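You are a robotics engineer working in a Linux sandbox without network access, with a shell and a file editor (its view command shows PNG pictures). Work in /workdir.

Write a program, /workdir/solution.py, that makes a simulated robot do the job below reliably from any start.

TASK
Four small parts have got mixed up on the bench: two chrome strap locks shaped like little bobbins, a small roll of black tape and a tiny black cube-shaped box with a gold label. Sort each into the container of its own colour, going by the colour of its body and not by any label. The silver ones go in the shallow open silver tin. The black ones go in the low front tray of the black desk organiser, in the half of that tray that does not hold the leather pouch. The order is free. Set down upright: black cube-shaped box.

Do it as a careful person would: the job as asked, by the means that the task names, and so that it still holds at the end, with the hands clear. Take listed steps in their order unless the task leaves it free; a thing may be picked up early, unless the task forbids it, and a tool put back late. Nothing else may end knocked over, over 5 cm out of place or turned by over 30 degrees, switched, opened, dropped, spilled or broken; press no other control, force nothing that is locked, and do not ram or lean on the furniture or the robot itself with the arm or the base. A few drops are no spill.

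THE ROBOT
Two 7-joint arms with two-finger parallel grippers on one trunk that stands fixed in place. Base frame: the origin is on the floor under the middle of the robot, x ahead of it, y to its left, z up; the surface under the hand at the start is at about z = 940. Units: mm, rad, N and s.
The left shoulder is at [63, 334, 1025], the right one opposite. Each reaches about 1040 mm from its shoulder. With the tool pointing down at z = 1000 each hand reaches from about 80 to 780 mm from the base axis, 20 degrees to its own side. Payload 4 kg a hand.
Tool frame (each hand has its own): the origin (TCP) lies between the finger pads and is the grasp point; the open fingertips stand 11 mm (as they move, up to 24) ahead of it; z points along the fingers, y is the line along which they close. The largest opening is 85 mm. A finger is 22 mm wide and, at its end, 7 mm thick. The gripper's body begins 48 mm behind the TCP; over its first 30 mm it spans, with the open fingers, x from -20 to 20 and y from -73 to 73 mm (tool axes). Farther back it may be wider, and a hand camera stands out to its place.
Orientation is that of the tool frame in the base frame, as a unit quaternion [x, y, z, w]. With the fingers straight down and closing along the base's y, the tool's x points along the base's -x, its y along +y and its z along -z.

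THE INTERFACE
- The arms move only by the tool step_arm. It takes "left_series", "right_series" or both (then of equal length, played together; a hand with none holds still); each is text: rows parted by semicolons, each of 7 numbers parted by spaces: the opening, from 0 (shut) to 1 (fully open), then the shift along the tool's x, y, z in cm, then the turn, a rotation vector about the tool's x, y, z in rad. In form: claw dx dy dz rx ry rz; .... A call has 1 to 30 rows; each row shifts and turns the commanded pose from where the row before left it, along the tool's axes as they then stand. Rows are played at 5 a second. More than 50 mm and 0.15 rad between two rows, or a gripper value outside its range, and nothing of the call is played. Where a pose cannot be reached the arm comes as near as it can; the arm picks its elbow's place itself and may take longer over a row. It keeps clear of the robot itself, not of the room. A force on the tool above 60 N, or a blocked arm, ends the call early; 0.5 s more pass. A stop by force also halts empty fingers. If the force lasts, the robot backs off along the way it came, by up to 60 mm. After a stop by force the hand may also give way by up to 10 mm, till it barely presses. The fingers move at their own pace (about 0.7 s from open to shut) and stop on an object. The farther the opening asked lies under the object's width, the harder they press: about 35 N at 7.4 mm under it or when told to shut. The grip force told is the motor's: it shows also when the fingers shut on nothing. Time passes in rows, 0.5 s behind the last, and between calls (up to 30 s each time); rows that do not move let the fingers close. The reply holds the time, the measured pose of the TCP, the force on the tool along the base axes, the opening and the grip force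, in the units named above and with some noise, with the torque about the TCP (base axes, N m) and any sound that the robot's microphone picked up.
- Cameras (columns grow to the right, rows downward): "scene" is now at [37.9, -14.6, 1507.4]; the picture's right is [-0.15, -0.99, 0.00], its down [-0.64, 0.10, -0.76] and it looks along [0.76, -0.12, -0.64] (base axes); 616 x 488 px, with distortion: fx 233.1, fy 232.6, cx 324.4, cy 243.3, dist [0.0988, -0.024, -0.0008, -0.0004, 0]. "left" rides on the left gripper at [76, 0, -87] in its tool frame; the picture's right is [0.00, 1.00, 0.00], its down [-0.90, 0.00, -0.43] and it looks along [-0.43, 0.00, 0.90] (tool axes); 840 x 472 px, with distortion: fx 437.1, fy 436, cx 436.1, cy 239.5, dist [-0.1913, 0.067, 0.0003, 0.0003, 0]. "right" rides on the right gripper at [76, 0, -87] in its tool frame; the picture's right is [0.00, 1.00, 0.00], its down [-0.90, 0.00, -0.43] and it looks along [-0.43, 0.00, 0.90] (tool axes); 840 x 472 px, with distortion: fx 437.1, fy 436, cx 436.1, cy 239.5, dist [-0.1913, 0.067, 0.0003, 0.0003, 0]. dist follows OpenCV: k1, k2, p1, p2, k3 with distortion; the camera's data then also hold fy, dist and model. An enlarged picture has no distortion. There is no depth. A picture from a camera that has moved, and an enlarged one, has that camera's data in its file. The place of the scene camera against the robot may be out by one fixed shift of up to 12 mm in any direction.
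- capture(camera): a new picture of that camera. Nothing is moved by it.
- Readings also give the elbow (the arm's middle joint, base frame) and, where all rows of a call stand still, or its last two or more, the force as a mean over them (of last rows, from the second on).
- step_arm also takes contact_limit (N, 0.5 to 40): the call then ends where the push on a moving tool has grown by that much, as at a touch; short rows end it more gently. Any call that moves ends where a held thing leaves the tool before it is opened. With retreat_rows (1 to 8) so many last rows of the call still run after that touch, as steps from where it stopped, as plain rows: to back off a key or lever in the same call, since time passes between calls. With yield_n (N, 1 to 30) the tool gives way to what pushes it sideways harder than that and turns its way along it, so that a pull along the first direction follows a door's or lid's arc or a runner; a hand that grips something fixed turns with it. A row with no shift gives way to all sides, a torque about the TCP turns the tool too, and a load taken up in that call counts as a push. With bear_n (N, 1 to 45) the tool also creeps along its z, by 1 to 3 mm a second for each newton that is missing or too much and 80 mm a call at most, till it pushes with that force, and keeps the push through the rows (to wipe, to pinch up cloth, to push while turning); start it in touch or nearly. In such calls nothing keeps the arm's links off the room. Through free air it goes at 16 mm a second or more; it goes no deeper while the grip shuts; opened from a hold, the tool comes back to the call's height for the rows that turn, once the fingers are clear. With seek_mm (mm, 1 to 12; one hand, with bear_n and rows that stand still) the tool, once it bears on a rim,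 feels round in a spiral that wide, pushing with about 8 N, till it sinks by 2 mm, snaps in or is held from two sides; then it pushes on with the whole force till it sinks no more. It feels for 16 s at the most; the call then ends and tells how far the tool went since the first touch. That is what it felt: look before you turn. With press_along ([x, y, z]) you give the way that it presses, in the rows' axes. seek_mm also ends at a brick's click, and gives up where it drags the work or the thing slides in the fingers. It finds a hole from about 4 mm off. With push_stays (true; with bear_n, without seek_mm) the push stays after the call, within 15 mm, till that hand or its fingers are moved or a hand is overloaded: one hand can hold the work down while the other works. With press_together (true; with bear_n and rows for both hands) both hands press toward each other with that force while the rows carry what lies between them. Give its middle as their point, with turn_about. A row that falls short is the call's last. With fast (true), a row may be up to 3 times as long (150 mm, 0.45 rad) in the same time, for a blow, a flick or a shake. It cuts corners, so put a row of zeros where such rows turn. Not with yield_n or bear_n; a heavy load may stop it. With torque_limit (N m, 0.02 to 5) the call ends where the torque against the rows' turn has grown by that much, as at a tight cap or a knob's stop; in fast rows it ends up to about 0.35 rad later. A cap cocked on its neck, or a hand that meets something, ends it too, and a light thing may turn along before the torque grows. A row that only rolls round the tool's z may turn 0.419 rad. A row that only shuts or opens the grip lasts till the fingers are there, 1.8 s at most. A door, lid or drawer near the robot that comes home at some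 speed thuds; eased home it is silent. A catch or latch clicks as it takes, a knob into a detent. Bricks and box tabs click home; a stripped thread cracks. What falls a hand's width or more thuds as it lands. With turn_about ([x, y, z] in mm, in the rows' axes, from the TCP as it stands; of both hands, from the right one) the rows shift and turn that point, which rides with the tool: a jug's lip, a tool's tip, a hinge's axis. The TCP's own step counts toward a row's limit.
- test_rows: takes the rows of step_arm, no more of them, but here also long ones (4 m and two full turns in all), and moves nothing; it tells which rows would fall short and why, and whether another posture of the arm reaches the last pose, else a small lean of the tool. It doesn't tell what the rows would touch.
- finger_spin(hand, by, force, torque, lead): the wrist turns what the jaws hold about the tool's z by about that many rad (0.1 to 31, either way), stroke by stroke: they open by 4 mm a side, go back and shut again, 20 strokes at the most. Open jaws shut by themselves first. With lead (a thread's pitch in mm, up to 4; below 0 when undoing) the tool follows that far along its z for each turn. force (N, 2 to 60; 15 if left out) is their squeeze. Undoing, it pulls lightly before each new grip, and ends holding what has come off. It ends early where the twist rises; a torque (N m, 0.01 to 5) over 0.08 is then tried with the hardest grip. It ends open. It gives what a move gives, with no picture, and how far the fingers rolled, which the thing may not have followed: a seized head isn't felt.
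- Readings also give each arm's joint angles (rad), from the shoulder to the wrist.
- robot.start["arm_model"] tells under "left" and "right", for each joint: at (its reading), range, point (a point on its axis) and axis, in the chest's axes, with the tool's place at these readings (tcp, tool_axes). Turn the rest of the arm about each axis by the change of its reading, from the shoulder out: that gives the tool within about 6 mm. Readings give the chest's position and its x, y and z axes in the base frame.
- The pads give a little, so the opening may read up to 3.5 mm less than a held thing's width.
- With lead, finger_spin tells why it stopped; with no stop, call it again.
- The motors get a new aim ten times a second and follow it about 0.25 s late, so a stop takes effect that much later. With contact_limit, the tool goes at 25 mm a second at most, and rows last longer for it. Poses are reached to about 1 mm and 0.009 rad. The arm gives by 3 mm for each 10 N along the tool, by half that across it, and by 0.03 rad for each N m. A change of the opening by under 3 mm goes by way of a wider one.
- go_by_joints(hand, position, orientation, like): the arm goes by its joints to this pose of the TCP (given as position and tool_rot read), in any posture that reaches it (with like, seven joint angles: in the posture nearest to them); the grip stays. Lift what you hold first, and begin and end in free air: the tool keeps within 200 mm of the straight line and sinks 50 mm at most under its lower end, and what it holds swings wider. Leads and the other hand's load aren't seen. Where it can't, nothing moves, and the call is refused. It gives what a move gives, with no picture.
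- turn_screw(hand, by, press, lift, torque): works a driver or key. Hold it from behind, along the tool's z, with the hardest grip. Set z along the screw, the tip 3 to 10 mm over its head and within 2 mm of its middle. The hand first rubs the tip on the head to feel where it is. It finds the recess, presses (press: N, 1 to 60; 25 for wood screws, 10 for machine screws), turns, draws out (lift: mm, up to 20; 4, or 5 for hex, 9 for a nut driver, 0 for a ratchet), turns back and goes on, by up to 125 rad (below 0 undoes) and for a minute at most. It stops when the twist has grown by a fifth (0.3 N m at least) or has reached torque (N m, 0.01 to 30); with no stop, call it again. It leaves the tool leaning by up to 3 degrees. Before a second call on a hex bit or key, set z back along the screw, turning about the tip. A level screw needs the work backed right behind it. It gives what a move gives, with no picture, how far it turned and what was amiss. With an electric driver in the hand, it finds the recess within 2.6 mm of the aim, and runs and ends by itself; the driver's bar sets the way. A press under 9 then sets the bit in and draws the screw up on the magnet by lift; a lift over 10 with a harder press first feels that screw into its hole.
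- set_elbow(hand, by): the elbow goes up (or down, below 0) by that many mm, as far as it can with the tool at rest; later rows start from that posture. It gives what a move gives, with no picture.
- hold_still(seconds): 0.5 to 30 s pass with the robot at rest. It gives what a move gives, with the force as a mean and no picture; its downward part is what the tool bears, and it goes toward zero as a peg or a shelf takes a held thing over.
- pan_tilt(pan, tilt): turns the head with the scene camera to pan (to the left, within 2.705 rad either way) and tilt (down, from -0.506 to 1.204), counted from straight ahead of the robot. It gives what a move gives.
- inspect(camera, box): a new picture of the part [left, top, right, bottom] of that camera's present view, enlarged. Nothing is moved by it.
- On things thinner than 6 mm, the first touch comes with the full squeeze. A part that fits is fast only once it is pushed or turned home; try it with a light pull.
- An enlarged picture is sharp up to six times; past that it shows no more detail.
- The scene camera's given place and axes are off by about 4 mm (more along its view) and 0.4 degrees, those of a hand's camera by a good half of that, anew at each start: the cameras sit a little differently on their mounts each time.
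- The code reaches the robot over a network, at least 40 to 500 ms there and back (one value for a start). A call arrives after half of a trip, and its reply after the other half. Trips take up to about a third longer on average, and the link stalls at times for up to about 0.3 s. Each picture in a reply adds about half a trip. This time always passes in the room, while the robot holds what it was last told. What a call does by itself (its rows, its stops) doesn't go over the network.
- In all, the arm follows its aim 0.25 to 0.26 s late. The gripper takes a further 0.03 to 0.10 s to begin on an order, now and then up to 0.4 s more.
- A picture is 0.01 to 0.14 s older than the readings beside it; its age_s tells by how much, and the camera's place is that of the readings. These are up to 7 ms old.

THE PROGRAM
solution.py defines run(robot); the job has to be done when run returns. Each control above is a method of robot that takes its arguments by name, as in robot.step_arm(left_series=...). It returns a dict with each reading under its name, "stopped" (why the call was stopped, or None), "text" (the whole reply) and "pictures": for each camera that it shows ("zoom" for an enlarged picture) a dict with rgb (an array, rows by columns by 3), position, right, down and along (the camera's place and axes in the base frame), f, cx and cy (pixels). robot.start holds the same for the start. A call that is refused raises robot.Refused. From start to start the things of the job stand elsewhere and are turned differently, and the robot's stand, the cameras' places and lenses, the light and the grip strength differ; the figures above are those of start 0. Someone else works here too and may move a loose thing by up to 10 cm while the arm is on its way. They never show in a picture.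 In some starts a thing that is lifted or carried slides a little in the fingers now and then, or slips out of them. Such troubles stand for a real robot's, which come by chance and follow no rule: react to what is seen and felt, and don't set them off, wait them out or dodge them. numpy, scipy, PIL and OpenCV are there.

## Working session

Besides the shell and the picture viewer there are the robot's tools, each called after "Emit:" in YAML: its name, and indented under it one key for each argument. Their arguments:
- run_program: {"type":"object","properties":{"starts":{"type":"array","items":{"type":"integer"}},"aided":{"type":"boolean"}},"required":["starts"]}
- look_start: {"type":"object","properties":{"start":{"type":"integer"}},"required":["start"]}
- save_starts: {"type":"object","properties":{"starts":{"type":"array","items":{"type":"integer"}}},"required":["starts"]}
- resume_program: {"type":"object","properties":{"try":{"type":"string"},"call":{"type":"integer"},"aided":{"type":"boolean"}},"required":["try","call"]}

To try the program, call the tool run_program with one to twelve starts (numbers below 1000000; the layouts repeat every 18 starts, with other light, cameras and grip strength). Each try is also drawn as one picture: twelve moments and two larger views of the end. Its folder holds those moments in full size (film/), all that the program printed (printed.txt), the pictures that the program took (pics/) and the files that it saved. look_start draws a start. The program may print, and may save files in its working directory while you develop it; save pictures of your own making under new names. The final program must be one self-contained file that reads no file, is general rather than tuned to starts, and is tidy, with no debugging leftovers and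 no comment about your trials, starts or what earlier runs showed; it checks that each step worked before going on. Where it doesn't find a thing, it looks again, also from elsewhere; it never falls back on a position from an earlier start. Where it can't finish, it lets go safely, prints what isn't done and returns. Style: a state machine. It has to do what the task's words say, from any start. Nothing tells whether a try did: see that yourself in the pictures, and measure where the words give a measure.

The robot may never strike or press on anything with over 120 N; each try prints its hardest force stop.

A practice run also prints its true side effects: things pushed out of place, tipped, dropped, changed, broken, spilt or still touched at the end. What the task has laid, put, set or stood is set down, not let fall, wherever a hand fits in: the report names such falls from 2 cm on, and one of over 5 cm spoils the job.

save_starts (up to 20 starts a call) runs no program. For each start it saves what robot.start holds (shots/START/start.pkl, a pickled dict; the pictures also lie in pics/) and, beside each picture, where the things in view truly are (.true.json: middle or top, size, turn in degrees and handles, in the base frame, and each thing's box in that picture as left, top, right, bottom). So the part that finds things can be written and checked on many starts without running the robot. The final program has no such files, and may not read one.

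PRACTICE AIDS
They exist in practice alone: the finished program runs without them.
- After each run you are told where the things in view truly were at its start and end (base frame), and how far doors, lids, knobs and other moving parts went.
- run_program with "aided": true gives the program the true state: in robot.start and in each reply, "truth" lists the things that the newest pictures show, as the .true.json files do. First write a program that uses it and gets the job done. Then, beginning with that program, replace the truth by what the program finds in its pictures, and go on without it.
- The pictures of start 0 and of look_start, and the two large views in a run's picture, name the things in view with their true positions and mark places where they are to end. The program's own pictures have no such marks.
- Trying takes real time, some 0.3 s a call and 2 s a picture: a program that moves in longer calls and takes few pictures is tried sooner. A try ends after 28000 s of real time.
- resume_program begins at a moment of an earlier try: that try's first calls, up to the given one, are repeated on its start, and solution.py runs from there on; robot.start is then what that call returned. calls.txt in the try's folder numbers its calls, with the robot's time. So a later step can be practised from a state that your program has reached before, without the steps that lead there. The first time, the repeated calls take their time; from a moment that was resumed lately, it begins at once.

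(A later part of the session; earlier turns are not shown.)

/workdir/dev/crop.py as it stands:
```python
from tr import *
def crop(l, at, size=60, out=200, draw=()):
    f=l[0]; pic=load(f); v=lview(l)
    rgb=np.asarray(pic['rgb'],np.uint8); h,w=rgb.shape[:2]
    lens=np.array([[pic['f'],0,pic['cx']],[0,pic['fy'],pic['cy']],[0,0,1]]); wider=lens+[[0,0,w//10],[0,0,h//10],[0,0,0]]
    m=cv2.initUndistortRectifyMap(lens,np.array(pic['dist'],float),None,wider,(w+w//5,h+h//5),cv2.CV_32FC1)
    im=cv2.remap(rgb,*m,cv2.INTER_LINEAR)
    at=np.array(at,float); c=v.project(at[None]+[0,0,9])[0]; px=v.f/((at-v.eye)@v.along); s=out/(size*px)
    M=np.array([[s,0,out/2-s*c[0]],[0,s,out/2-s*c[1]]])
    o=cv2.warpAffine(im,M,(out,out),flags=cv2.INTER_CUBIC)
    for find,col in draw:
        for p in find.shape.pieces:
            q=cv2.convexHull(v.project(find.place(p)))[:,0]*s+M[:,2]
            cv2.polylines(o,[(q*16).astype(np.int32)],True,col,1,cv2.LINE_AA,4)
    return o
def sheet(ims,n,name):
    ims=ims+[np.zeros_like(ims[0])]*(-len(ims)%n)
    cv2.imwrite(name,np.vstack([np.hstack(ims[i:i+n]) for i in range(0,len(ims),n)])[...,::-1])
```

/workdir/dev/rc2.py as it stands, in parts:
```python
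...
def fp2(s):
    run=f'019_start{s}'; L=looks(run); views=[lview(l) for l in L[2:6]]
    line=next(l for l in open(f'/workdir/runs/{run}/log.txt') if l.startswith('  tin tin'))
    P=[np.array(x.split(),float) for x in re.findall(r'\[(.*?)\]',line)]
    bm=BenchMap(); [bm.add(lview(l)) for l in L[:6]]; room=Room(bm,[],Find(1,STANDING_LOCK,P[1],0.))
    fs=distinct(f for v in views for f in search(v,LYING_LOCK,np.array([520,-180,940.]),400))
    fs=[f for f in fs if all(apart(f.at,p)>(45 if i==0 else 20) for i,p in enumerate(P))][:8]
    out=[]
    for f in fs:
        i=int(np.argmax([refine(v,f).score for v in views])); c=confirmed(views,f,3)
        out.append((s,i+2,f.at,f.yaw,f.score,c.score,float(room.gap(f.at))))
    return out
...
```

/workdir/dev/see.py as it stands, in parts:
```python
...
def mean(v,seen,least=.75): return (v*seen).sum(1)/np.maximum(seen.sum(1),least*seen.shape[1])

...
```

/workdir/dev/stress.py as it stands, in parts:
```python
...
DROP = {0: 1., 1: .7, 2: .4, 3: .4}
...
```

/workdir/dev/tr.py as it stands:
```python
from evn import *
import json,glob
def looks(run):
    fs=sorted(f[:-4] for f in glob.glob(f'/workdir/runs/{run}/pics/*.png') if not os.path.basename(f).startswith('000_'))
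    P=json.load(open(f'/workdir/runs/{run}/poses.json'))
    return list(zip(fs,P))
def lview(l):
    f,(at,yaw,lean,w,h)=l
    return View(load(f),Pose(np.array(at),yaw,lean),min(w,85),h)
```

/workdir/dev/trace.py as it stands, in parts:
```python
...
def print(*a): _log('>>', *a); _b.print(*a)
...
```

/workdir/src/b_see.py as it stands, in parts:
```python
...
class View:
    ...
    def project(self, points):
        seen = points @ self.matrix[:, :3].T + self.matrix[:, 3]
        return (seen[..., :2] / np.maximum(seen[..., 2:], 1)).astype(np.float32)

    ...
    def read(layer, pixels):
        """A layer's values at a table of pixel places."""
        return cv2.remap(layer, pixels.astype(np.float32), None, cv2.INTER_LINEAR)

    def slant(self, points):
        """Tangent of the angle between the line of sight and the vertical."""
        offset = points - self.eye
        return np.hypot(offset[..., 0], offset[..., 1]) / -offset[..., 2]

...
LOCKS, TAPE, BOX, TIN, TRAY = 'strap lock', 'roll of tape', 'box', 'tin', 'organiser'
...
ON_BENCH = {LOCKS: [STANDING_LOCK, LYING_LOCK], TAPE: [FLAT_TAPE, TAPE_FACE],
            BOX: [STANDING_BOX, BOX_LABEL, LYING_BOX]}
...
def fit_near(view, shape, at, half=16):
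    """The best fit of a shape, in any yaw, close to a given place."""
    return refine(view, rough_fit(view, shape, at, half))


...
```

Emit:
run_program:
  starts: [2,6,14,5,4]

```text
start 2: the program ran to its end; ended at 207 s after 118 calls; force stops 0; side effects: none; picture: runs/022_start2/film.png
truly, at the start (base frame, mm): chrome strap lock middle [344.0, -217.0, 952.0], turned 41.0 degrees; pick tin middle [711.0, -129.0, 950.0], turned -175.0 degrees; chrome strap lock middle [336.0, -294.0, 952.0], turned -134.0 degrees; roll of black tape middle [274.0, -268.0, 949.0], turned 111.0 degrees; organiser front tray top [766.0, 210.0, 944.0], turned 0.0 degrees; black shim box middle [470.0, -270.0, 959.0], turned 0.0 degrees; tremolo arm middle [506.0, 122.0, 1040.0], turned to 0.1 degrees (shut 0.0, open -100.0); first string fine tuner middle [431.0, 81.0, 1011.0], turned to -0.0 degrees (shut -900.0, open 900.0); second string fine tuner middle [420.0, 82.0, 1010.0], turned to -0.0 degrees (shut -900.0, open 900.0); third string fine tuner middle [410.0, 84.0, 1010.0], turned to -0.0 degrees (shut -900.0, open 900.0); fourth string fine tuner middle [399.0, 85.0, 1010.0], turned to -0.0 degrees (shut -900.0, open 900.0); guitar tone knob middle [519.0, 68.0, 1004.0], turned to 300.0 degrees (shut 0.0, open 300.0); fifth string fine tuner middle [389.0, 86.0, 1010.0], turned to -0.0 degrees (shut -900.0, open 900.0); guitar volume knob middle [485.0, 114.0, 1009.0], turned to 0.0 degrees (shut 0.0, open 300.0); sixth string fine tuner middle [378.0, 87.0, 1010.0], turned to -0.0 degrees (shut -900.0, open 900.0); seventh string fine tuner middle [368.0, 88.0, 1011.0], turned to -0.0 degrees (shut -900.0, open 900.0)
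truly, at the end (base frame, mm): chrome strap lock middle [694.0, -129.0, 956.0], turned 63.0 degrees; pick tin middle [711.0, -129.0, 950.0], turned -175.0 degrees; chrome strap lock middle [729.0, -127.0, 956.0], turned -75.0 degrees; roll of black tape middle [762.0, 249.0, 957.0], turned 81.0 degrees; organiser front tray top [766.0, 210.0, 944.0], turned 0.0 degrees; black shim box middle [770.0, 191.0, 967.0], turned 0.0 degrees; high e string middle [453.0, 441.0, 1055.0], slid to -0.0 (shut 0.0, open 3.0); high b string middle [444.0, 442.0, 1055.0], slid to -0.0 (shut 0.0, open 3.0); third string middle [436.0, 443.0, 1055.0], slid to -0.0 (shut 0.0, open 3.0); fourth string middle [427.0, 443.0, 1055.0], slid to -0.0 (shut 0.0, open 3.0); fifth string middle [418.0, 444.0, 1055.0], slid to -0.0 (shut 0.0, open 3.0); low e string middle [410.0, 444.0, 1055.0], slid to -0.0 (shut 0.0, open 3.0); low b string middle [401.0, 445.0, 1055.0], slid to -0.0 (shut 0.0, open 3.0); electric guitar middle [427.0, 496.0, 1024.0], turned -4.0 degrees; tremolo arm middle [506.0, 122.0, 1040.0], turned to 0.1 degrees (shut 0.0, open -100.0); rubber work mat middle [444.0, 341.0, 941.0], turned 0.0 degrees
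truly, parts that move: tremolo arm turns from 0 (shut) to -100 (open) degrees: 0.1 at the start, 0.1 to 0.1 on the way, 0.1 at the end; first string fine tuner turns from -900 (shut) to 900 (open) degrees: -0 at the start, -0 to -0 on the way, -0 at the end; second string fine tuner turns from -900 (shut) to 900 (open) degrees: -0 at the start, -0 to -0 on the way, -0 at the end; third string fine tuner turns from -900 (shut) to 900 (open) degrees: -0 at the start, -0 to -0 on the way, -0 at the end; fourth string fine tuner turns from -900 (shut) to 900 (open) degrees: -0 at the start, -0 to -0 on the way, -0 at the end; guitar tone knob turns from 0 (shut) to 300 (open) degrees: 300 at the start, 300 to 300 on the way, 300 at the end; fifth string fine tuner turns from -900 (shut) to 900 (open) degrees: -0 at the start, -0 to -0 on the way, -0 at the end; guitar volume knob turns from 0 (shut) to 300 (open) degrees: 0 at the start, 0 to 0 on the way, 0 at the end
Setback in CARRY: forced drop
Setback in CARRY: forced drop
All four parts are in their containers.

start 6: the program ran to its end; ended at 239 s after 148 calls; force stops 0; side effects: none; picture: runs/022_start6/film.png
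truly, at the start (base frame, mm): chrome strap lock middle [381.0, -58.0, 952.0], turned 82.0 degrees; pick tin middle [723.0, -59.0, 950.0], turned 34.0 degrees; chrome strap lock middle [463.0, -182.0, 952.0], turned 125.0 degrees; roll of black tape middle [338.0, -144.0, 949.0], turned 162.0 degrees; black shim box middle [520.0, -220.0, 959.0], turned 0.0 degrees; seventh string fine tuner middle [418.0, 138.0, 1011.0], turned to -0.0 degrees (shut -900.0, open 900.0); sixth string fine tuner middle [428.0, 137.0, 1010.0], turned to -0.0 degrees (shut -900.0, open 900.0); fifth string fine tuner middle [439.0, 136.0, 1010.0], turned to -0.0 degrees (shut -900.0, open 900.0); fourth string fine tuner middle [449.0, 135.0, 1010.0], turned to -0.0 degrees (shut -900.0, open 900.0); third string fine tuner middle [460.0, 134.0, 1010.0], turned to -0.0 degrees (shut -900.0, open 900.0); second string fine tuner middle [470.0, 132.0, 1010.0], turned to -0.0 degrees (shut -900.0, open 900.0); floating bridge middle [451.0, 157.0, 1002.0], turned to 0.0 degrees (shut 0.0, open 11.0); first string fine tuner middle [481.0, 131.0, 1011.0], turned to -0.0 degrees (shut -900.0, open 900.0); strap button middle [443.0, 58.0, 966.0], turned to -0.0 degrees (shut 0.0, open 360.0); pale green cloth middle [342.0, 41.0, 949.0], its own corners [[354.0, 79.0, 945.0], [390.0, 48.0, 965.0], [334.0, -10.0, 943.0], [290.0, 36.0, 946.0]], 98% lying open; guitar volume knob middle [535.0, 164.0, 1009.0], turned to 0.0 degrees (shut 0.0, open 300.0)
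truly, at the end (base frame, mm): chrome strap lock middle [705.0, -73.0, 956.0], turned 64.0 degrees; pick tin middle [722.0, -60.0, 950.0], turned 34.0 degrees; chrome strap lock middle [739.0, -49.0, 952.0], turned -11.0 degrees; roll of black tape middle [811.0, 300.0, 957.0], turned 117.0 degrees; organiser front tray top [816.0, 260.0, 944.0], turned 0.0 degrees; black shim box middle [817.0, 240.0, 967.0], turned -1.0 degrees; electric guitar middle [477.0, 546.0, 1024.0], turned -4.0 degrees; high b string middle [494.0, 492.0, 1055.0], slid to -0.0 (shut 0.0, open 3.0); third string middle [486.0, 493.0, 1055.0], slid to -0.0 (shut 0.0, open 3.0); high e string middle [503.0, 491.0, 1055.0], slid to -0.0 (shut 0.0, open 3.0); fourth string middle [477.0, 493.0, 1055.0], slid to -0.0 (shut 0.0, open 3.0); fifth string middle [468.0, 494.0, 1055.0], slid to -0.0 (shut 0.0, open 3.0); low e string middle [460.0, 494.0, 1055.0], slid to -0.0 (shut 0.0, open 3.0); low b string middle [451.0, 495.0, 1055.0], slid to -0.0 (shut 0.0, open 3.0); tremolo arm middle [556.0, 172.0, 1040.0], turned to 0.1 degrees (shut 0.0, open -100.0); guitar volume knob middle [535.0, 164.0, 1009.0], turned to 0.0 degrees (shut 0.0, open 300.0)
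truly, parts that move: seventh string fine tuner turns from -900 (shut) to 900 (open) degrees: -0 at the start, -0 to -0 on the way, -0 at the end; sixth string fine tuner turns from -900 (shut) to 900 (open) degrees: -0 at the start, -0 to -0 on the way, -0 at the end; fifth string fine tuner turns from -900 (shut) to 900 (open) degrees: -0 at the start, -0 to -0 on the way, -0 at the end; fourth string fine tuner turns from -900 (shut) to 900 (open) degrees: -0 at the start, -0 to -0 on the way, -0 at the end; third string fine tuner turns from -900 (shut) to 900 (open) degrees: -0 at the start, -0 to -0 on the way, -0 at the end; second string fine tuner turns from -900 (shut) to 900 (open) degrees: -0 at the start, -0 to -0 on the way, -0 at the end; floating bridge turns from 0 (shut) to 11 (open) degrees: 0 at the start, 0 to 0 on the way, 0 at the end; first string fine tuner turns from -900 (shut) to 900 (open) degrees: -0 at the start, -0 to -0 on the way, -0 at the end
The strap lock is not where it was seen.
Setback in CARRY: forced drop
Setback in CARRY: forced drop
Setback in CARRY: forced drop
All four parts are in their containers.

start 14: the program ran to its end; ended at 520 s after 210 calls; force stops 0; side effects: pick tin tipped; pick tin was pushed out of place; picture: runs/022_start14/film.png
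truly, at the start (base frame, mm): chrome strap lock middle [403.0, -239.0, 952.0], turned -163.0 degrees; pick tin middle [663.0, -77.0, 950.0], turned 0.0 degrees; chrome strap lock middle [195.0, -139.0, 952.0], turned -59.0 degrees; roll of black tape middle [373.0, -96.0, 949.0], turned -141.0 degrees; organiser front tray top [766.0, 260.0, 944.0], turned 0.0 degrees; black shim box middle [470.0, -220.0, 959.0], turned 0.0 degrees; seventh string fine tuner middle [368.0, 138.0, 1011.0], turned to -0.0 degrees (shut -900.0, open 900.0); sixth string fine tuner middle [378.0, 137.0, 1010.0], turned to -0.0 degrees (shut -900.0, open 900.0); fifth string fine tuner middle [389.0, 136.0, 1010.0], turned to -0.0 degrees (shut -900.0, open 900.0); fourth string fine tuner middle [399.0, 135.0, 1010.0], turned to -0.0 degrees (shut -900.0, open 900.0); third string fine tuner middle [410.0, 134.0, 1010.0], turned to -0.0 degrees (shut -900.0, open 900.0); second string fine tuner middle [420.0, 132.0, 1010.0], turned to -0.0 degrees (shut -900.0, open 900.0); first string fine tuner middle [431.0, 131.0, 1011.0], turned to -0.0 degrees (shut -900.0, open 900.0); floating bridge middle [401.0, 157.0, 1002.0], turned to 0.0 degrees (shut 0.0, open 11.0); tremolo arm middle [506.0, 172.0, 1040.0], turned to 0.1 degrees (shut 0.0, open -100.0); guitar volume knob middle [485.0, 164.0, 1009.0], turned to 0.0 degrees (shut 0.0, open 300.0)
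truly, at the end (base frame, mm): chrome strap lock middle [642.0, -84.0, 960.0], turned -143.0 degrees; pick tin middle [666.0, -101.0, 968.0], turned 0.0 degrees; chrome strap lock middle [590.0, 1.0, 952.0], turned 28.0 degrees; roll of black tape middle [761.0, 299.0, 957.0], turned -172.0 degrees; organiser front tray top [766.0, 260.0, 944.0], turned 0.0 degrees; black shim box middle [770.0, 239.0, 967.0], turned 0.0 degrees; high e string middle [453.0, 491.0, 1055.0], slid to -0.0 (shut 0.0, open 3.0); electric guitar middle [427.0, 546.0, 1024.0], turned -4.0 degrees; high b string middle [444.0, 492.0, 1055.0], slid to -0.0 (shut 0.0, open 3.0); third string middle [436.0, 493.0, 1055.0], slid to -0.0 (shut 0.0, open 3.0); fourth string middle [427.0, 493.0, 1055.0], slid to -0.0 (shut 0.0, open 3.0); tremolo arm middle [506.0, 172.0, 1040.0], turned to 0.1 degrees (shut 0.0, open -100.0); fifth string middle [418.0, 494.0, 1055.0], slid to -0.0 (shut 0.0, open 3.0); low e string middle [410.0, 494.0, 1055.0], slid to -0.0 (shut 0.0, open 3.0); low b string middle [401.0, 495.0, 1055.0], slid to -0.0 (shut 0.0, open 3.0); guitar volume knob middle [485.0, 164.0, 1009.0], turned to 0.0 degrees (shut 0.0, open 300.0)
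truly, parts that move: seventh string fine tuner turns from -900 (shut) to 900 (open) degrees: -0 at the start, -0 to -0 on the way, -0 at the end; sixth string fine tuner turns from -900 (shut) to 900 (open) degrees: -0 at the start, -0 to -0 on the way, -0 at the end; fifth string fine tuner turns from -900 (shut) to 900 (open) degrees: -0 at the start, -0 to -0 on the way, -0 at the end; fourth string fine tuner turns from -900 (shut) to 900 (open) degrees: -0 at the start, -0 to -0 on the way, -0 at the end; third string fine tuner turns from -900 (shut) to 900 (open) degrees: -0 at the start, -0 to -0 on the way, -0 at the end; second string fine tuner turns from -900 (shut) to 900 (open) degrees: -0 at the start, -0 to -0 on the way, -0 at the end; first string fine tuner turns from -900 (shut) to 900 (open) degrees: -0 at the start, -0 to -0 on the way, -0 at the end; floating bridge turns from 0 (shut) to 11 (open) degrees: 0 at the start, 0 to 0 on the way, 0 at the end
Setback in CARRY: forced drop
Setback in SEARCH: the right arm fell short
Setback in CARRY: forced drop
The strap lock does not show in the tin.
Setback in CARRY: forced drop
Not done: the strap lock was not seen in the tin.
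Not done: the strap lock was not seen in the tin.

start 5: the program ran to its end; ended at 1098 s after 616 calls; force stops 0; side effects: pick tin tipped; pick tin was pushed out of place; picture: runs/022_start5/film.png
truly, at the start (base frame, mm): chrome strap lock middle [495.0, -188.0, 952.0], turned -95.0 degrees; pick tin middle [655.0, -64.0, 950.0], turned -1.0 degrees; chrome strap lock middle [337.0, -290.0, 952.0], turned 140.0 degrees; roll of black tape middle [232.0, -307.0, 949.0], turned 30.0 degrees; organiser front tray top [716.0, 260.0, 944.0], turned 0.0 degrees; black shim box middle [420.0, -220.0, 959.0], turned 0.0 degrees; first string fine tuner middle [381.0, 131.0, 1011.0], turned to -0.0 degrees (shut -900.0, open 900.0); second string fine tuner middle [370.0, 132.0, 1010.0], turned to -0.0 degrees (shut -900.0, open 900.0); third string fine tuner middle [360.0, 134.0, 1010.0], turned to -0.0 degrees (shut -900.0, open 900.0); fourth string fine tuner middle [349.0, 135.0, 1010.0], turned to -0.0 degrees (shut -900.0, open 900.0); fifth string fine tuner middle [339.0, 136.0, 1010.0], turned to -0.0 degrees (shut -900.0, open 900.0); sixth string fine tuner middle [328.0, 137.0, 1010.0], turned to -0.0 degrees (shut -900.0, open 900.0); seventh string fine tuner middle [318.0, 138.0, 1011.0], turned to -0.0 degrees (shut -900.0, open 900.0); tremolo arm middle [456.0, 172.0, 1040.0], turned to 0.1 degrees (shut 0.0, open -100.0); floating bridge middle [351.0, 157.0, 1002.0], turned to 0.0 degrees (shut 0.0, open 11.0); guitar volume knob middle [435.0, 164.0, 1009.0], turned to 0.0 degrees (shut 0.0, open 300.0)
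truly, at the end (base frame, mm): chrome strap lock middle [521.0, -33.0, 948.0], turned 42.0 degrees; pick tin middle [646.0, -100.0, 968.0], turned -6.0 degrees; chrome strap lock middle [373.0, -329.0, 952.0], turned 138.0 degrees; roll of black tape middle [715.0, 301.0, 957.0], turned 53.0 degrees; organiser front tray top [716.0, 260.0, 944.0], turned 0.0 degrees; black shim box middle [720.0, 242.0, 967.0], turned 0.0 degrees; tremolo arm middle [456.0, 172.0, 1040.0], turned to 0.1 degrees (shut 0.0, open -100.0); high e string middle [403.0, 491.0, 1055.0], slid to -0.0 (shut 0.0, open 3.0); high b string middle [394.0, 492.0, 1055.0], slid to -0.0 (shut 0.0, open 3.0); pickup switch middle [463.0, 192.0, 1014.0], turned to 30.0 degrees (shut -30.0, open 30.0); third string middle [386.0, 493.0, 1055.0], slid to -0.0 (shut 0.0, open 3.0); fourth string middle [377.0, 493.0, 1055.0], slid to -0.0 (shut 0.0, open 3.0); electric guitar middle [377.0, 546.0, 1024.0], turned -4.0 degrees; fifth string middle [368.0, 494.0, 1055.0], slid to -0.0 (shut 0.0, open 3.0); low e string middle [360.0, 494.0, 1055.0], slid to -0.0 (shut 0.0, open 3.0); low b string middle [351.0, 495.0, 1055.0], slid to -0.0 (shut 0.0, open 3.0)
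truly, parts that move: first string fine tuner turns from -900 (shut) to 900 (open) degrees: -0 at the start, -0 to -0 on the way, -0 at the end; second string fine tuner turns from -900 (shut) to 900 (open) degrees: -0 at the start, -0 to -0 on the way, -0 at the end; third string fine tuner turns from -900 (shut) to 900 (open) degrees: -0 at the start, -0 to -0 on the way, -0 at the end; fourth string fine tuner turns from -900 (shut) to 900 (open) degrees: -0 at the start, -0 to -0 on the way, -0 at the end; fifth string fine tuner turns from -900 (shut) to 900 (open) degrees: -0 at the start, -0 to -0 on the way, -0 at the end; sixth string fine tuner turns from -900 (shut) to 900 (open) degrees: -0 at the start, -0 to -0 on the way, -0 at the end; seventh string fine tuner turns from -900 (shut) to 900 (open) degrees: -0 at the start, -0 to -0 on the way, -0 at the end; tremolo arm turns from 0 (shut) to -100 (open) degrees: 0.1 at the start, 0.1 to 0.1 on the way, 0.1 at the end
Setback in CARRY: forced drop
The strap lock does not show in the tin.
Setback in CHECK_TIN: the tin is not to be seen
Setback in CHECK_TIN: the tin is not to be seen
Setback in CHECK_TIN: the tin is not to be seen
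Setback in CHECK_TIN: the tin is not to be seen
Setback in CHECK_TIN: the tin is not to be seen
Setback in CHECK_TIN: the tin is not to be seen
Setback in CHECK_TIN: the tin is not to be seen
Setback in CHECK_TIN: the tin is not to be seen
Setback in CHECK_TIN: the tin is not to be seen
Setback in CHECK_TIN: the tin is not to be seen
Setback in CHECK_TIN: the tin is not to be seen
Setback in CHECK_TIN: the tin is not to be seen
Setback in CHECK_TIN: the tin is not to be seen
Setback in GRASP: the fingers missed the strap lock
Setback in APPROACH: the left arm fell short
Setback in CARRY: forced drop
Not done: the strap lock was not seen in the tin.
Not done: the strap lock was not seen in the tin.

start 4: the program ran to its end; ended at 295 s after 151 calls; force stops 0; side effects: none; picture: runs/022_start4/film.png
truly, at the start (base frame, mm): chrome strap lock middle [327.0, -174.0, 952.0], turned -146.0 degrees; pick tin middle [644.0, -96.0, 950.0], turned -28.0 degrees; chrome strap lock middle [353.0, -263.0, 952.0], turned -78.0 degrees; roll of black tape middle [255.0, -118.0, 949.0], turned 37.0 degrees; organiser front tray top [716.0, 210.0, 944.0], turned 0.0 degrees; black shim box middle [420.0, -270.0, 959.0], turned 0.0 degrees; black shim box lid middle [420.0, -270.0, 981.0], turned 0.0 degrees; red lead plug middle [480.0, -358.0, 947.0], turned 0.0 degrees; first string fine tuner middle [381.0, 81.0, 1011.0], turned to -0.0 degrees (shut -900.0, open 900.0); second string fine tuner middle [370.0, 82.0, 1010.0], turned to -0.0 degrees (shut -900.0, open 900.0); tremolo arm middle [456.0, 122.0, 1040.0], turned to 0.1 degrees (shut 0.0, open -100.0); third string fine tuner middle [360.0, 84.0, 1010.0], turned to -0.0 degrees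 (shut -900.0, open 900.0); fourth string fine tuner middle [349.0, 85.0, 1010.0], turned to -0.0 degrees (shut -900.0, open 900.0); fifth string fine tuner middle [339.0, 86.0, 1010.0], turned to -0.0 degrees (shut -900.0, open 900.0); sixth string fine tuner middle [328.0, 87.0, 1010.0], turned to -0.0 degrees (shut -900.0, open 900.0); seventh string fine tuner middle [318.0, 88.0, 1011.0], turned to -0.0 degrees (shut -900.0, open 900.0)
truly, at the end (base frame, mm): chrome strap lock middle [656.0, -106.0, 956.0], turned -147.0 degrees; pick tin middle [644.0, -96.0, 950.0], turned -28.0 degrees; chrome strap lock middle [628.0, -92.0, 956.0], turned -34.0 degrees; roll of black tape middle [718.0, 250.0, 957.0], turned 8.0 degrees; organiser front tray top [716.0, 210.0, 944.0], turned 0.0 degrees; black shim box middle [661.0, 117.0, 969.0], turned 0.0 degrees; high e string middle [403.0, 441.0, 1055.0], slid to -0.0 (shut 0.0, open 3.0); high b string middle [394.0, 442.0, 1055.0], slid to -0.0 (shut 0.0, open 3.0); third string middle [386.0, 443.0, 1055.0], slid to -0.0 (shut 0.0, open 3.0); fourth string middle [377.0, 443.0, 1055.0], slid to -0.0 (shut 0.0, open 3.0); fifth string middle [368.0, 444.0, 1055.0], slid to -0.0 (shut 0.0, open 3.0); low e string middle [360.0, 444.0, 1055.0], slid to -0.0 (shut 0.0, open 3.0); low b string middle [351.0, 445.0, 1055.0], slid to -0.0 (shut 0.0, open 3.0); electric guitar middle [377.0, 496.0, 1024.0], turned -4.0 degrees; tremolo arm middle [456.0, 122.0, 1040.0], turned to 0.1 degrees (shut 0.0, open -100.0); yellow polishing cloth middle [574.0, 380.0, 952.0], its own corners [[538.0, 528.0, 946.0], [539.0, 231.0, 945.0], [595.0, 256.0, 961.0], [623.0, 534.0, 946.0]], 80% lying open
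truly, parts that move: first string fine tuner turns from -900 (shut) to 900 (open) degrees: -0 at the start, -0 to -0 on the way, -0 at the end; second string fine tuner turns from -900 (shut) to 900 (open) degrees: -0 at the start, -0 to -0 on the way, -0 at the end; tremolo arm turns from 0 (shut) to -100 (open) degrees: 0.1 at the start, 0.1 to 0.1 on the way, 0.1 at the end; third string fine tuner turns from -900 (shut) to 900 (open) degrees: -0 at the start, -0 to -0 on the way, -0 at the end; fourth string fine tuner turns from -900 (shut) to 900 (open) degrees: -0 at the start, -0 to -0 on the way, -0 at the end; fifth string fine tuner turns from -900 (shut) to 900 (open) degrees: -0 at the start, -0 to -0 on the way, -0 at the end; sixth string fine tuner turns from -900 (shut) to 900 (open) degrees: -0 at the start, -0 to -0 on the way, -0 at the end; seventh string fine tuner turns from -900 (shut) to 900 (open) degrees: -0 at the start, -0 to -0 on the way, -0 at the end
Setback in CARRY: forced drop
Setback in CARRY: forced drop
Not done: the box was not seen in the organiser.
```

```bash
cd /workdir; for s in 14 5; do n=$(grep -n "does not show in the tin" runs/022_start$s/log.txt | head -1 | cut -d: -f1); sed -n "$((n-22)),$((n+1))p" runs/022_start$s/log.txt | sed 's/ q \[.*\]//; s/  */ /g' | cut -c1-175 | grep -v "^[A-Z_]*$"; echo; done
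```

```text
 right tin strap lock(lying) 0.74 [489.8 -92.8 940. ] 38 grasp [490 -93 967] y-52 l0 release [645 -79 971] y0 l0
 move right t=249.1 goal [490 -93 967] y-52 l0 at [489 -93 967] y-52 l0 w 46.1 g 0.1 F [-0.3, -0.6, -0.8] 
 grip right t=250.4 goal (2,) at [489 -93 967] y-52 l0 w 24.3 g 21.8 F [0.1, -0.7, 0.1] 
 move right t=251.9 goal [ 490 -93 1025] y-52 l0 at [ 489 -93 1024] y-52 l0 w 24.3 g 21.9 F [0.2, 0.6, -0.4] 
 move right t=254.4 goal [ 644 -79 1025] y0 l0 at [ 647 -79 1026] y-0 l0 w 24.3 g 21.4 F [-0.1, 0.5, -0.8] 
 look #38
 move right t=256.0 goal [644 -79 996] y0 l0 at [645 -79 996] y-0 l0 w 24.3 g 21.4 F [0.4, -0.1, -0.7] 
 look #39
 move right t=257.8 goal [ 644 -79 1076] y-0 l0 at [ 645 -78 1075] y-0 l0 w 24.3 g 22.2 F [0.3, -0.8, -0.3] 
 look #40
 right tin strap lock(lying) 0.74 [489.8 -92.8 940. ] 38 grasp [490 -93 967] y-52 l0 release [644 -79 971] y0 l0
 move right t=264.0 goal [644 -79 985] y0 l0 at [644 -80 984] y-0 l0 w 24.3 g 22.2 F [0.6, 0.1, 0.4] 
 move right t=266.6 goal [644 -79 959] y0 l0 at [645 -79 971] y-0 l0 w 24.3 g 21.6 F [0.3, 0.0, 1.1] stopped in row 10 (right hand): the force on the tool changed by as much a
 grip right t=267.6 goal (33.3,) at [645 -79 971] y-0 l-0 w 33.1 g 0.1 F [0.4, -0.2, 1.0] 
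 move right t=268.9 goal [644 -79 996] y0 l0 at [645 -78 996] y0 l-0 w 33.1 g 0.1 F [0.7, -0.1, -0.6] 
 move right t=270.1 goal [ 644 -79 1046] y0 l0 at [ 646 -80 1046] y0 l-0 w 85.3 g 0.2 F [0.7, 0.3, 0.1] 
 look #41
>> The strap lock does not show in the tin.
 -> strap lock(lying) 0.56 [644.6 -79.4 944. ] 90 False tin tin 0.58 [662.6 -77.4 940. ] 0

 look #15
 move right t=83.6 goal [ 689 4 1056] y-15 l16 at [ 688 3 1054] y-15 l16 w 24.7 g 27.8 F [0.3, -0.1, -0.7] 
 look #16
 right tin strap lock(lying) 0.80 [557.2 -41. 940. ] -98 grasp [554 -41 968] y-8 l8 release [632 -64 972] y0 l8
 move right t=87.6 goal [ 628 -64 1026] y0 l8 at [ 628 -65 1027] y-0 l8 w 24.7 g 28.3 F [-0.9, -0.3, 0.2] 
 look #17
 move right t=89.8 goal [632 -64 997] y0 l8 at [633 -65 997] y-0 l8 w 24.7 g 27.5 F [0.7, 0.5, -0.3] 
 look #18
 move right t=91.9 goal [ 615 -65 1126] y-0 l8 at [ 615 -64 1125] y0 l8 w 24.7 g 27.4 F [0.4, 0.2, -1.5] 
 look #19
 right tin strap lock(lying) 0.80 [557.2 -41. 940. ] -98 grasp [554 -41 968] y-8 l8 release [632 -64 972] y0 l8
 move right t=100.2 goal [632 -64 986] y0 l8 at [634 -64 986] y-0 l8 w 24.7 g 28.1 F [-0.4, 0.5, 0.1] 
 move right t=103.0 goal [632 -64 960] y0 l8 at [633 -65 972] y-0 l8 w 24.7 g 27.9 F [0.1, -0.2, 0.6] stopped in row 10 (right hand): the force on the tool changed by as much 
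 grip right t=104.0 goal (33.7,) at [634 -64 972] y-0 l8 w 33.8 g 0.1 F [-0.3, -0.1, 0.1] 
 move right t=105.1 goal [632 -64 997] y0 l8 at [631 -63 997] y-0 l8 w 33.8 g 0.0 F [-0.6, 0.1, 0.1] 
 move right t=106.9 goal [ 625 -64 1046] y0 l8 at [ 625 -65 1046] y-0 l8 w 85.0 g 0.1 F [0.5, 0.5, 0.3] 
 look #20
>> The strap lock does not show in the tin.
 -> strap lock(lying) 0.80 [635.6 -64.3 944. ] -98 False tin tin 0.69 [652.6 -63.3 940. ] 1
```

```bash
cd /workdir/dev; python3 - <<'E'
from crop import *
ims=[]
for run,ns,at in (('022_start14',(39,40,41,42,43),(660,-80,944)),('022_start5',(18,19,20,21,22),(650,-65,944))):
    L=looks(run)
    for n in ns: ims.append(crop(L[n-1],at,150,240))
sheet(ims,5,'/tmp/a.png')
E
```

```text
(no output)
```

View /tmp/a.png

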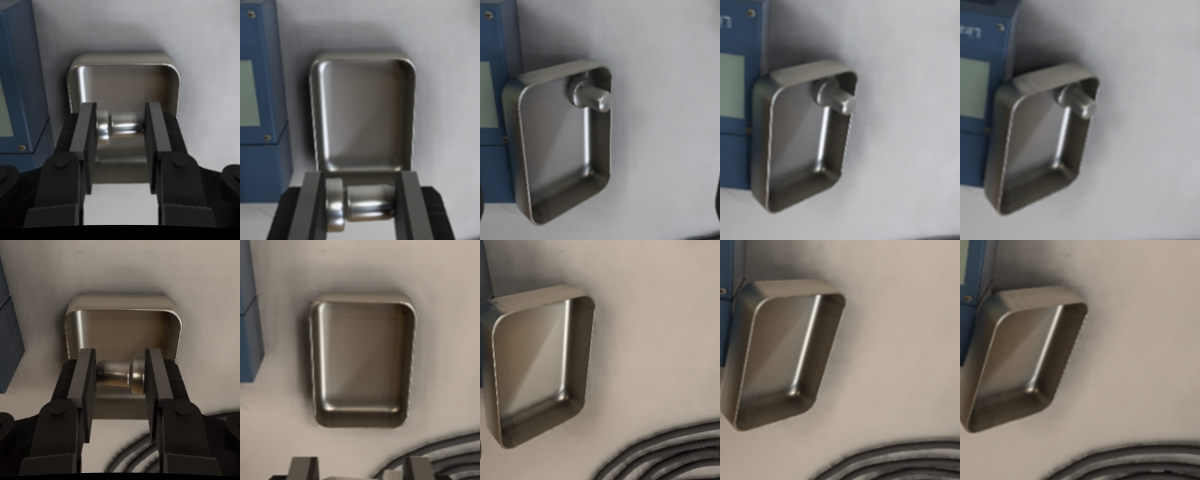

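```bash
cd /workdir; grep -B3 "fell short" runs/022_start14/log.txt runs/022_start5/log.txt | grep "move\|swing" | sed 's/ F \[.*\] q / q /; s/  */ /g' | cut -c5-190; grep -n "FORCED DROP box" -A14 runs/022_start4/log.txt | grep "look\|FORCED" | tr -s ' \n' ' '; cd dev; python3 - <<'E'
from crop import *
import re
run='022_start4'; L=looks(run); t=open(f'/workdir/runs/{run}/log.txt').read(); ns=[int(x) for x in re.findall(r'look #(\d+)',t[t.index('FORCED DROP box'):])]
at=np.array([661,117,940.]); ims=[]
for n in ns:
    v=lview(L[n-1])
    if v.read(v.clear,v.project(at[None]+[0,0,30])[None]).mean()>.9 and v.slant(at)<1.3 and len(ims)<5:
        fs=[fit_near(v,S,at+[0,0,dz]) for S in ON_BENCH[BOX][:2] for dz in (0,10)]
        print(n,[(round(f.score,2),f.at[:2].round().tolist()) for f in fs]); ims.append(crop(L[n-1],at+[0,0,15],130,240))
sheet(ims,5,'/tmp/a.png')
E
```

```text
/022_start14/log.txt- move right t=92.1 goal [ 632 -83 1110] y8 l10 at [ 577 -88 1127] y13 l10 w 85.3 g 0.1 q [ 3.06 -0.87 1.52 0.95 1.11 1.86 2.4 ] 
/022_start5/log.txt- move left t=992.1 goal [ 210 -308 1040] y0 l14 at [ 209 -304 1039] y0 l14 w 76.5 g 0.1 q [ 1.34 0.95 -0.54 0.48 0.69 1.78 1.6 ] 
/022_start5/log.txt- move left t=993.6 goal [ 221 -307 997] y0 l14 at [ 215 -306 1014] y0 l14 w 76.5 g 0.0 q [ 1.31 0.94 -0.54 0.57 0.68 1.7 1.57] 
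153:FORCED DROP box at [ 652 139 1037] y0 l18 162- look #31 164- look #32 166- look #33 31 [(0.56, [666.0, 114.0]), (0.56, [661.0, 119.0]), (0.7, [665.0, 116.0]), (0.76, [660.0, 119.0])]
32 [(0.43, [668.0, 117.0]), (0.45, [662.0, 118.0]), (0.66, [667.0, 119.0]), (0.72, [660.0, 119.0])]
33 [(0.33, [665.0, 122.0]), (0.32, [663.0, 121.0]), (0.64, [664.0, 122.0]), (0.7, [660.0, 118.0])]
34 [(0.43, [667.0, 118.0]), (0.44, [662.0, 119.0]), (0.64, [668.0, 119.0]), (0.7, [660.0, 119.0])]
35 [(0.36, [666.0, 121.0]), (0.33, [662.0, 119.0]), (0.4, [667.0, 123.0]), (0.41, [659.0, 119.0])]
```

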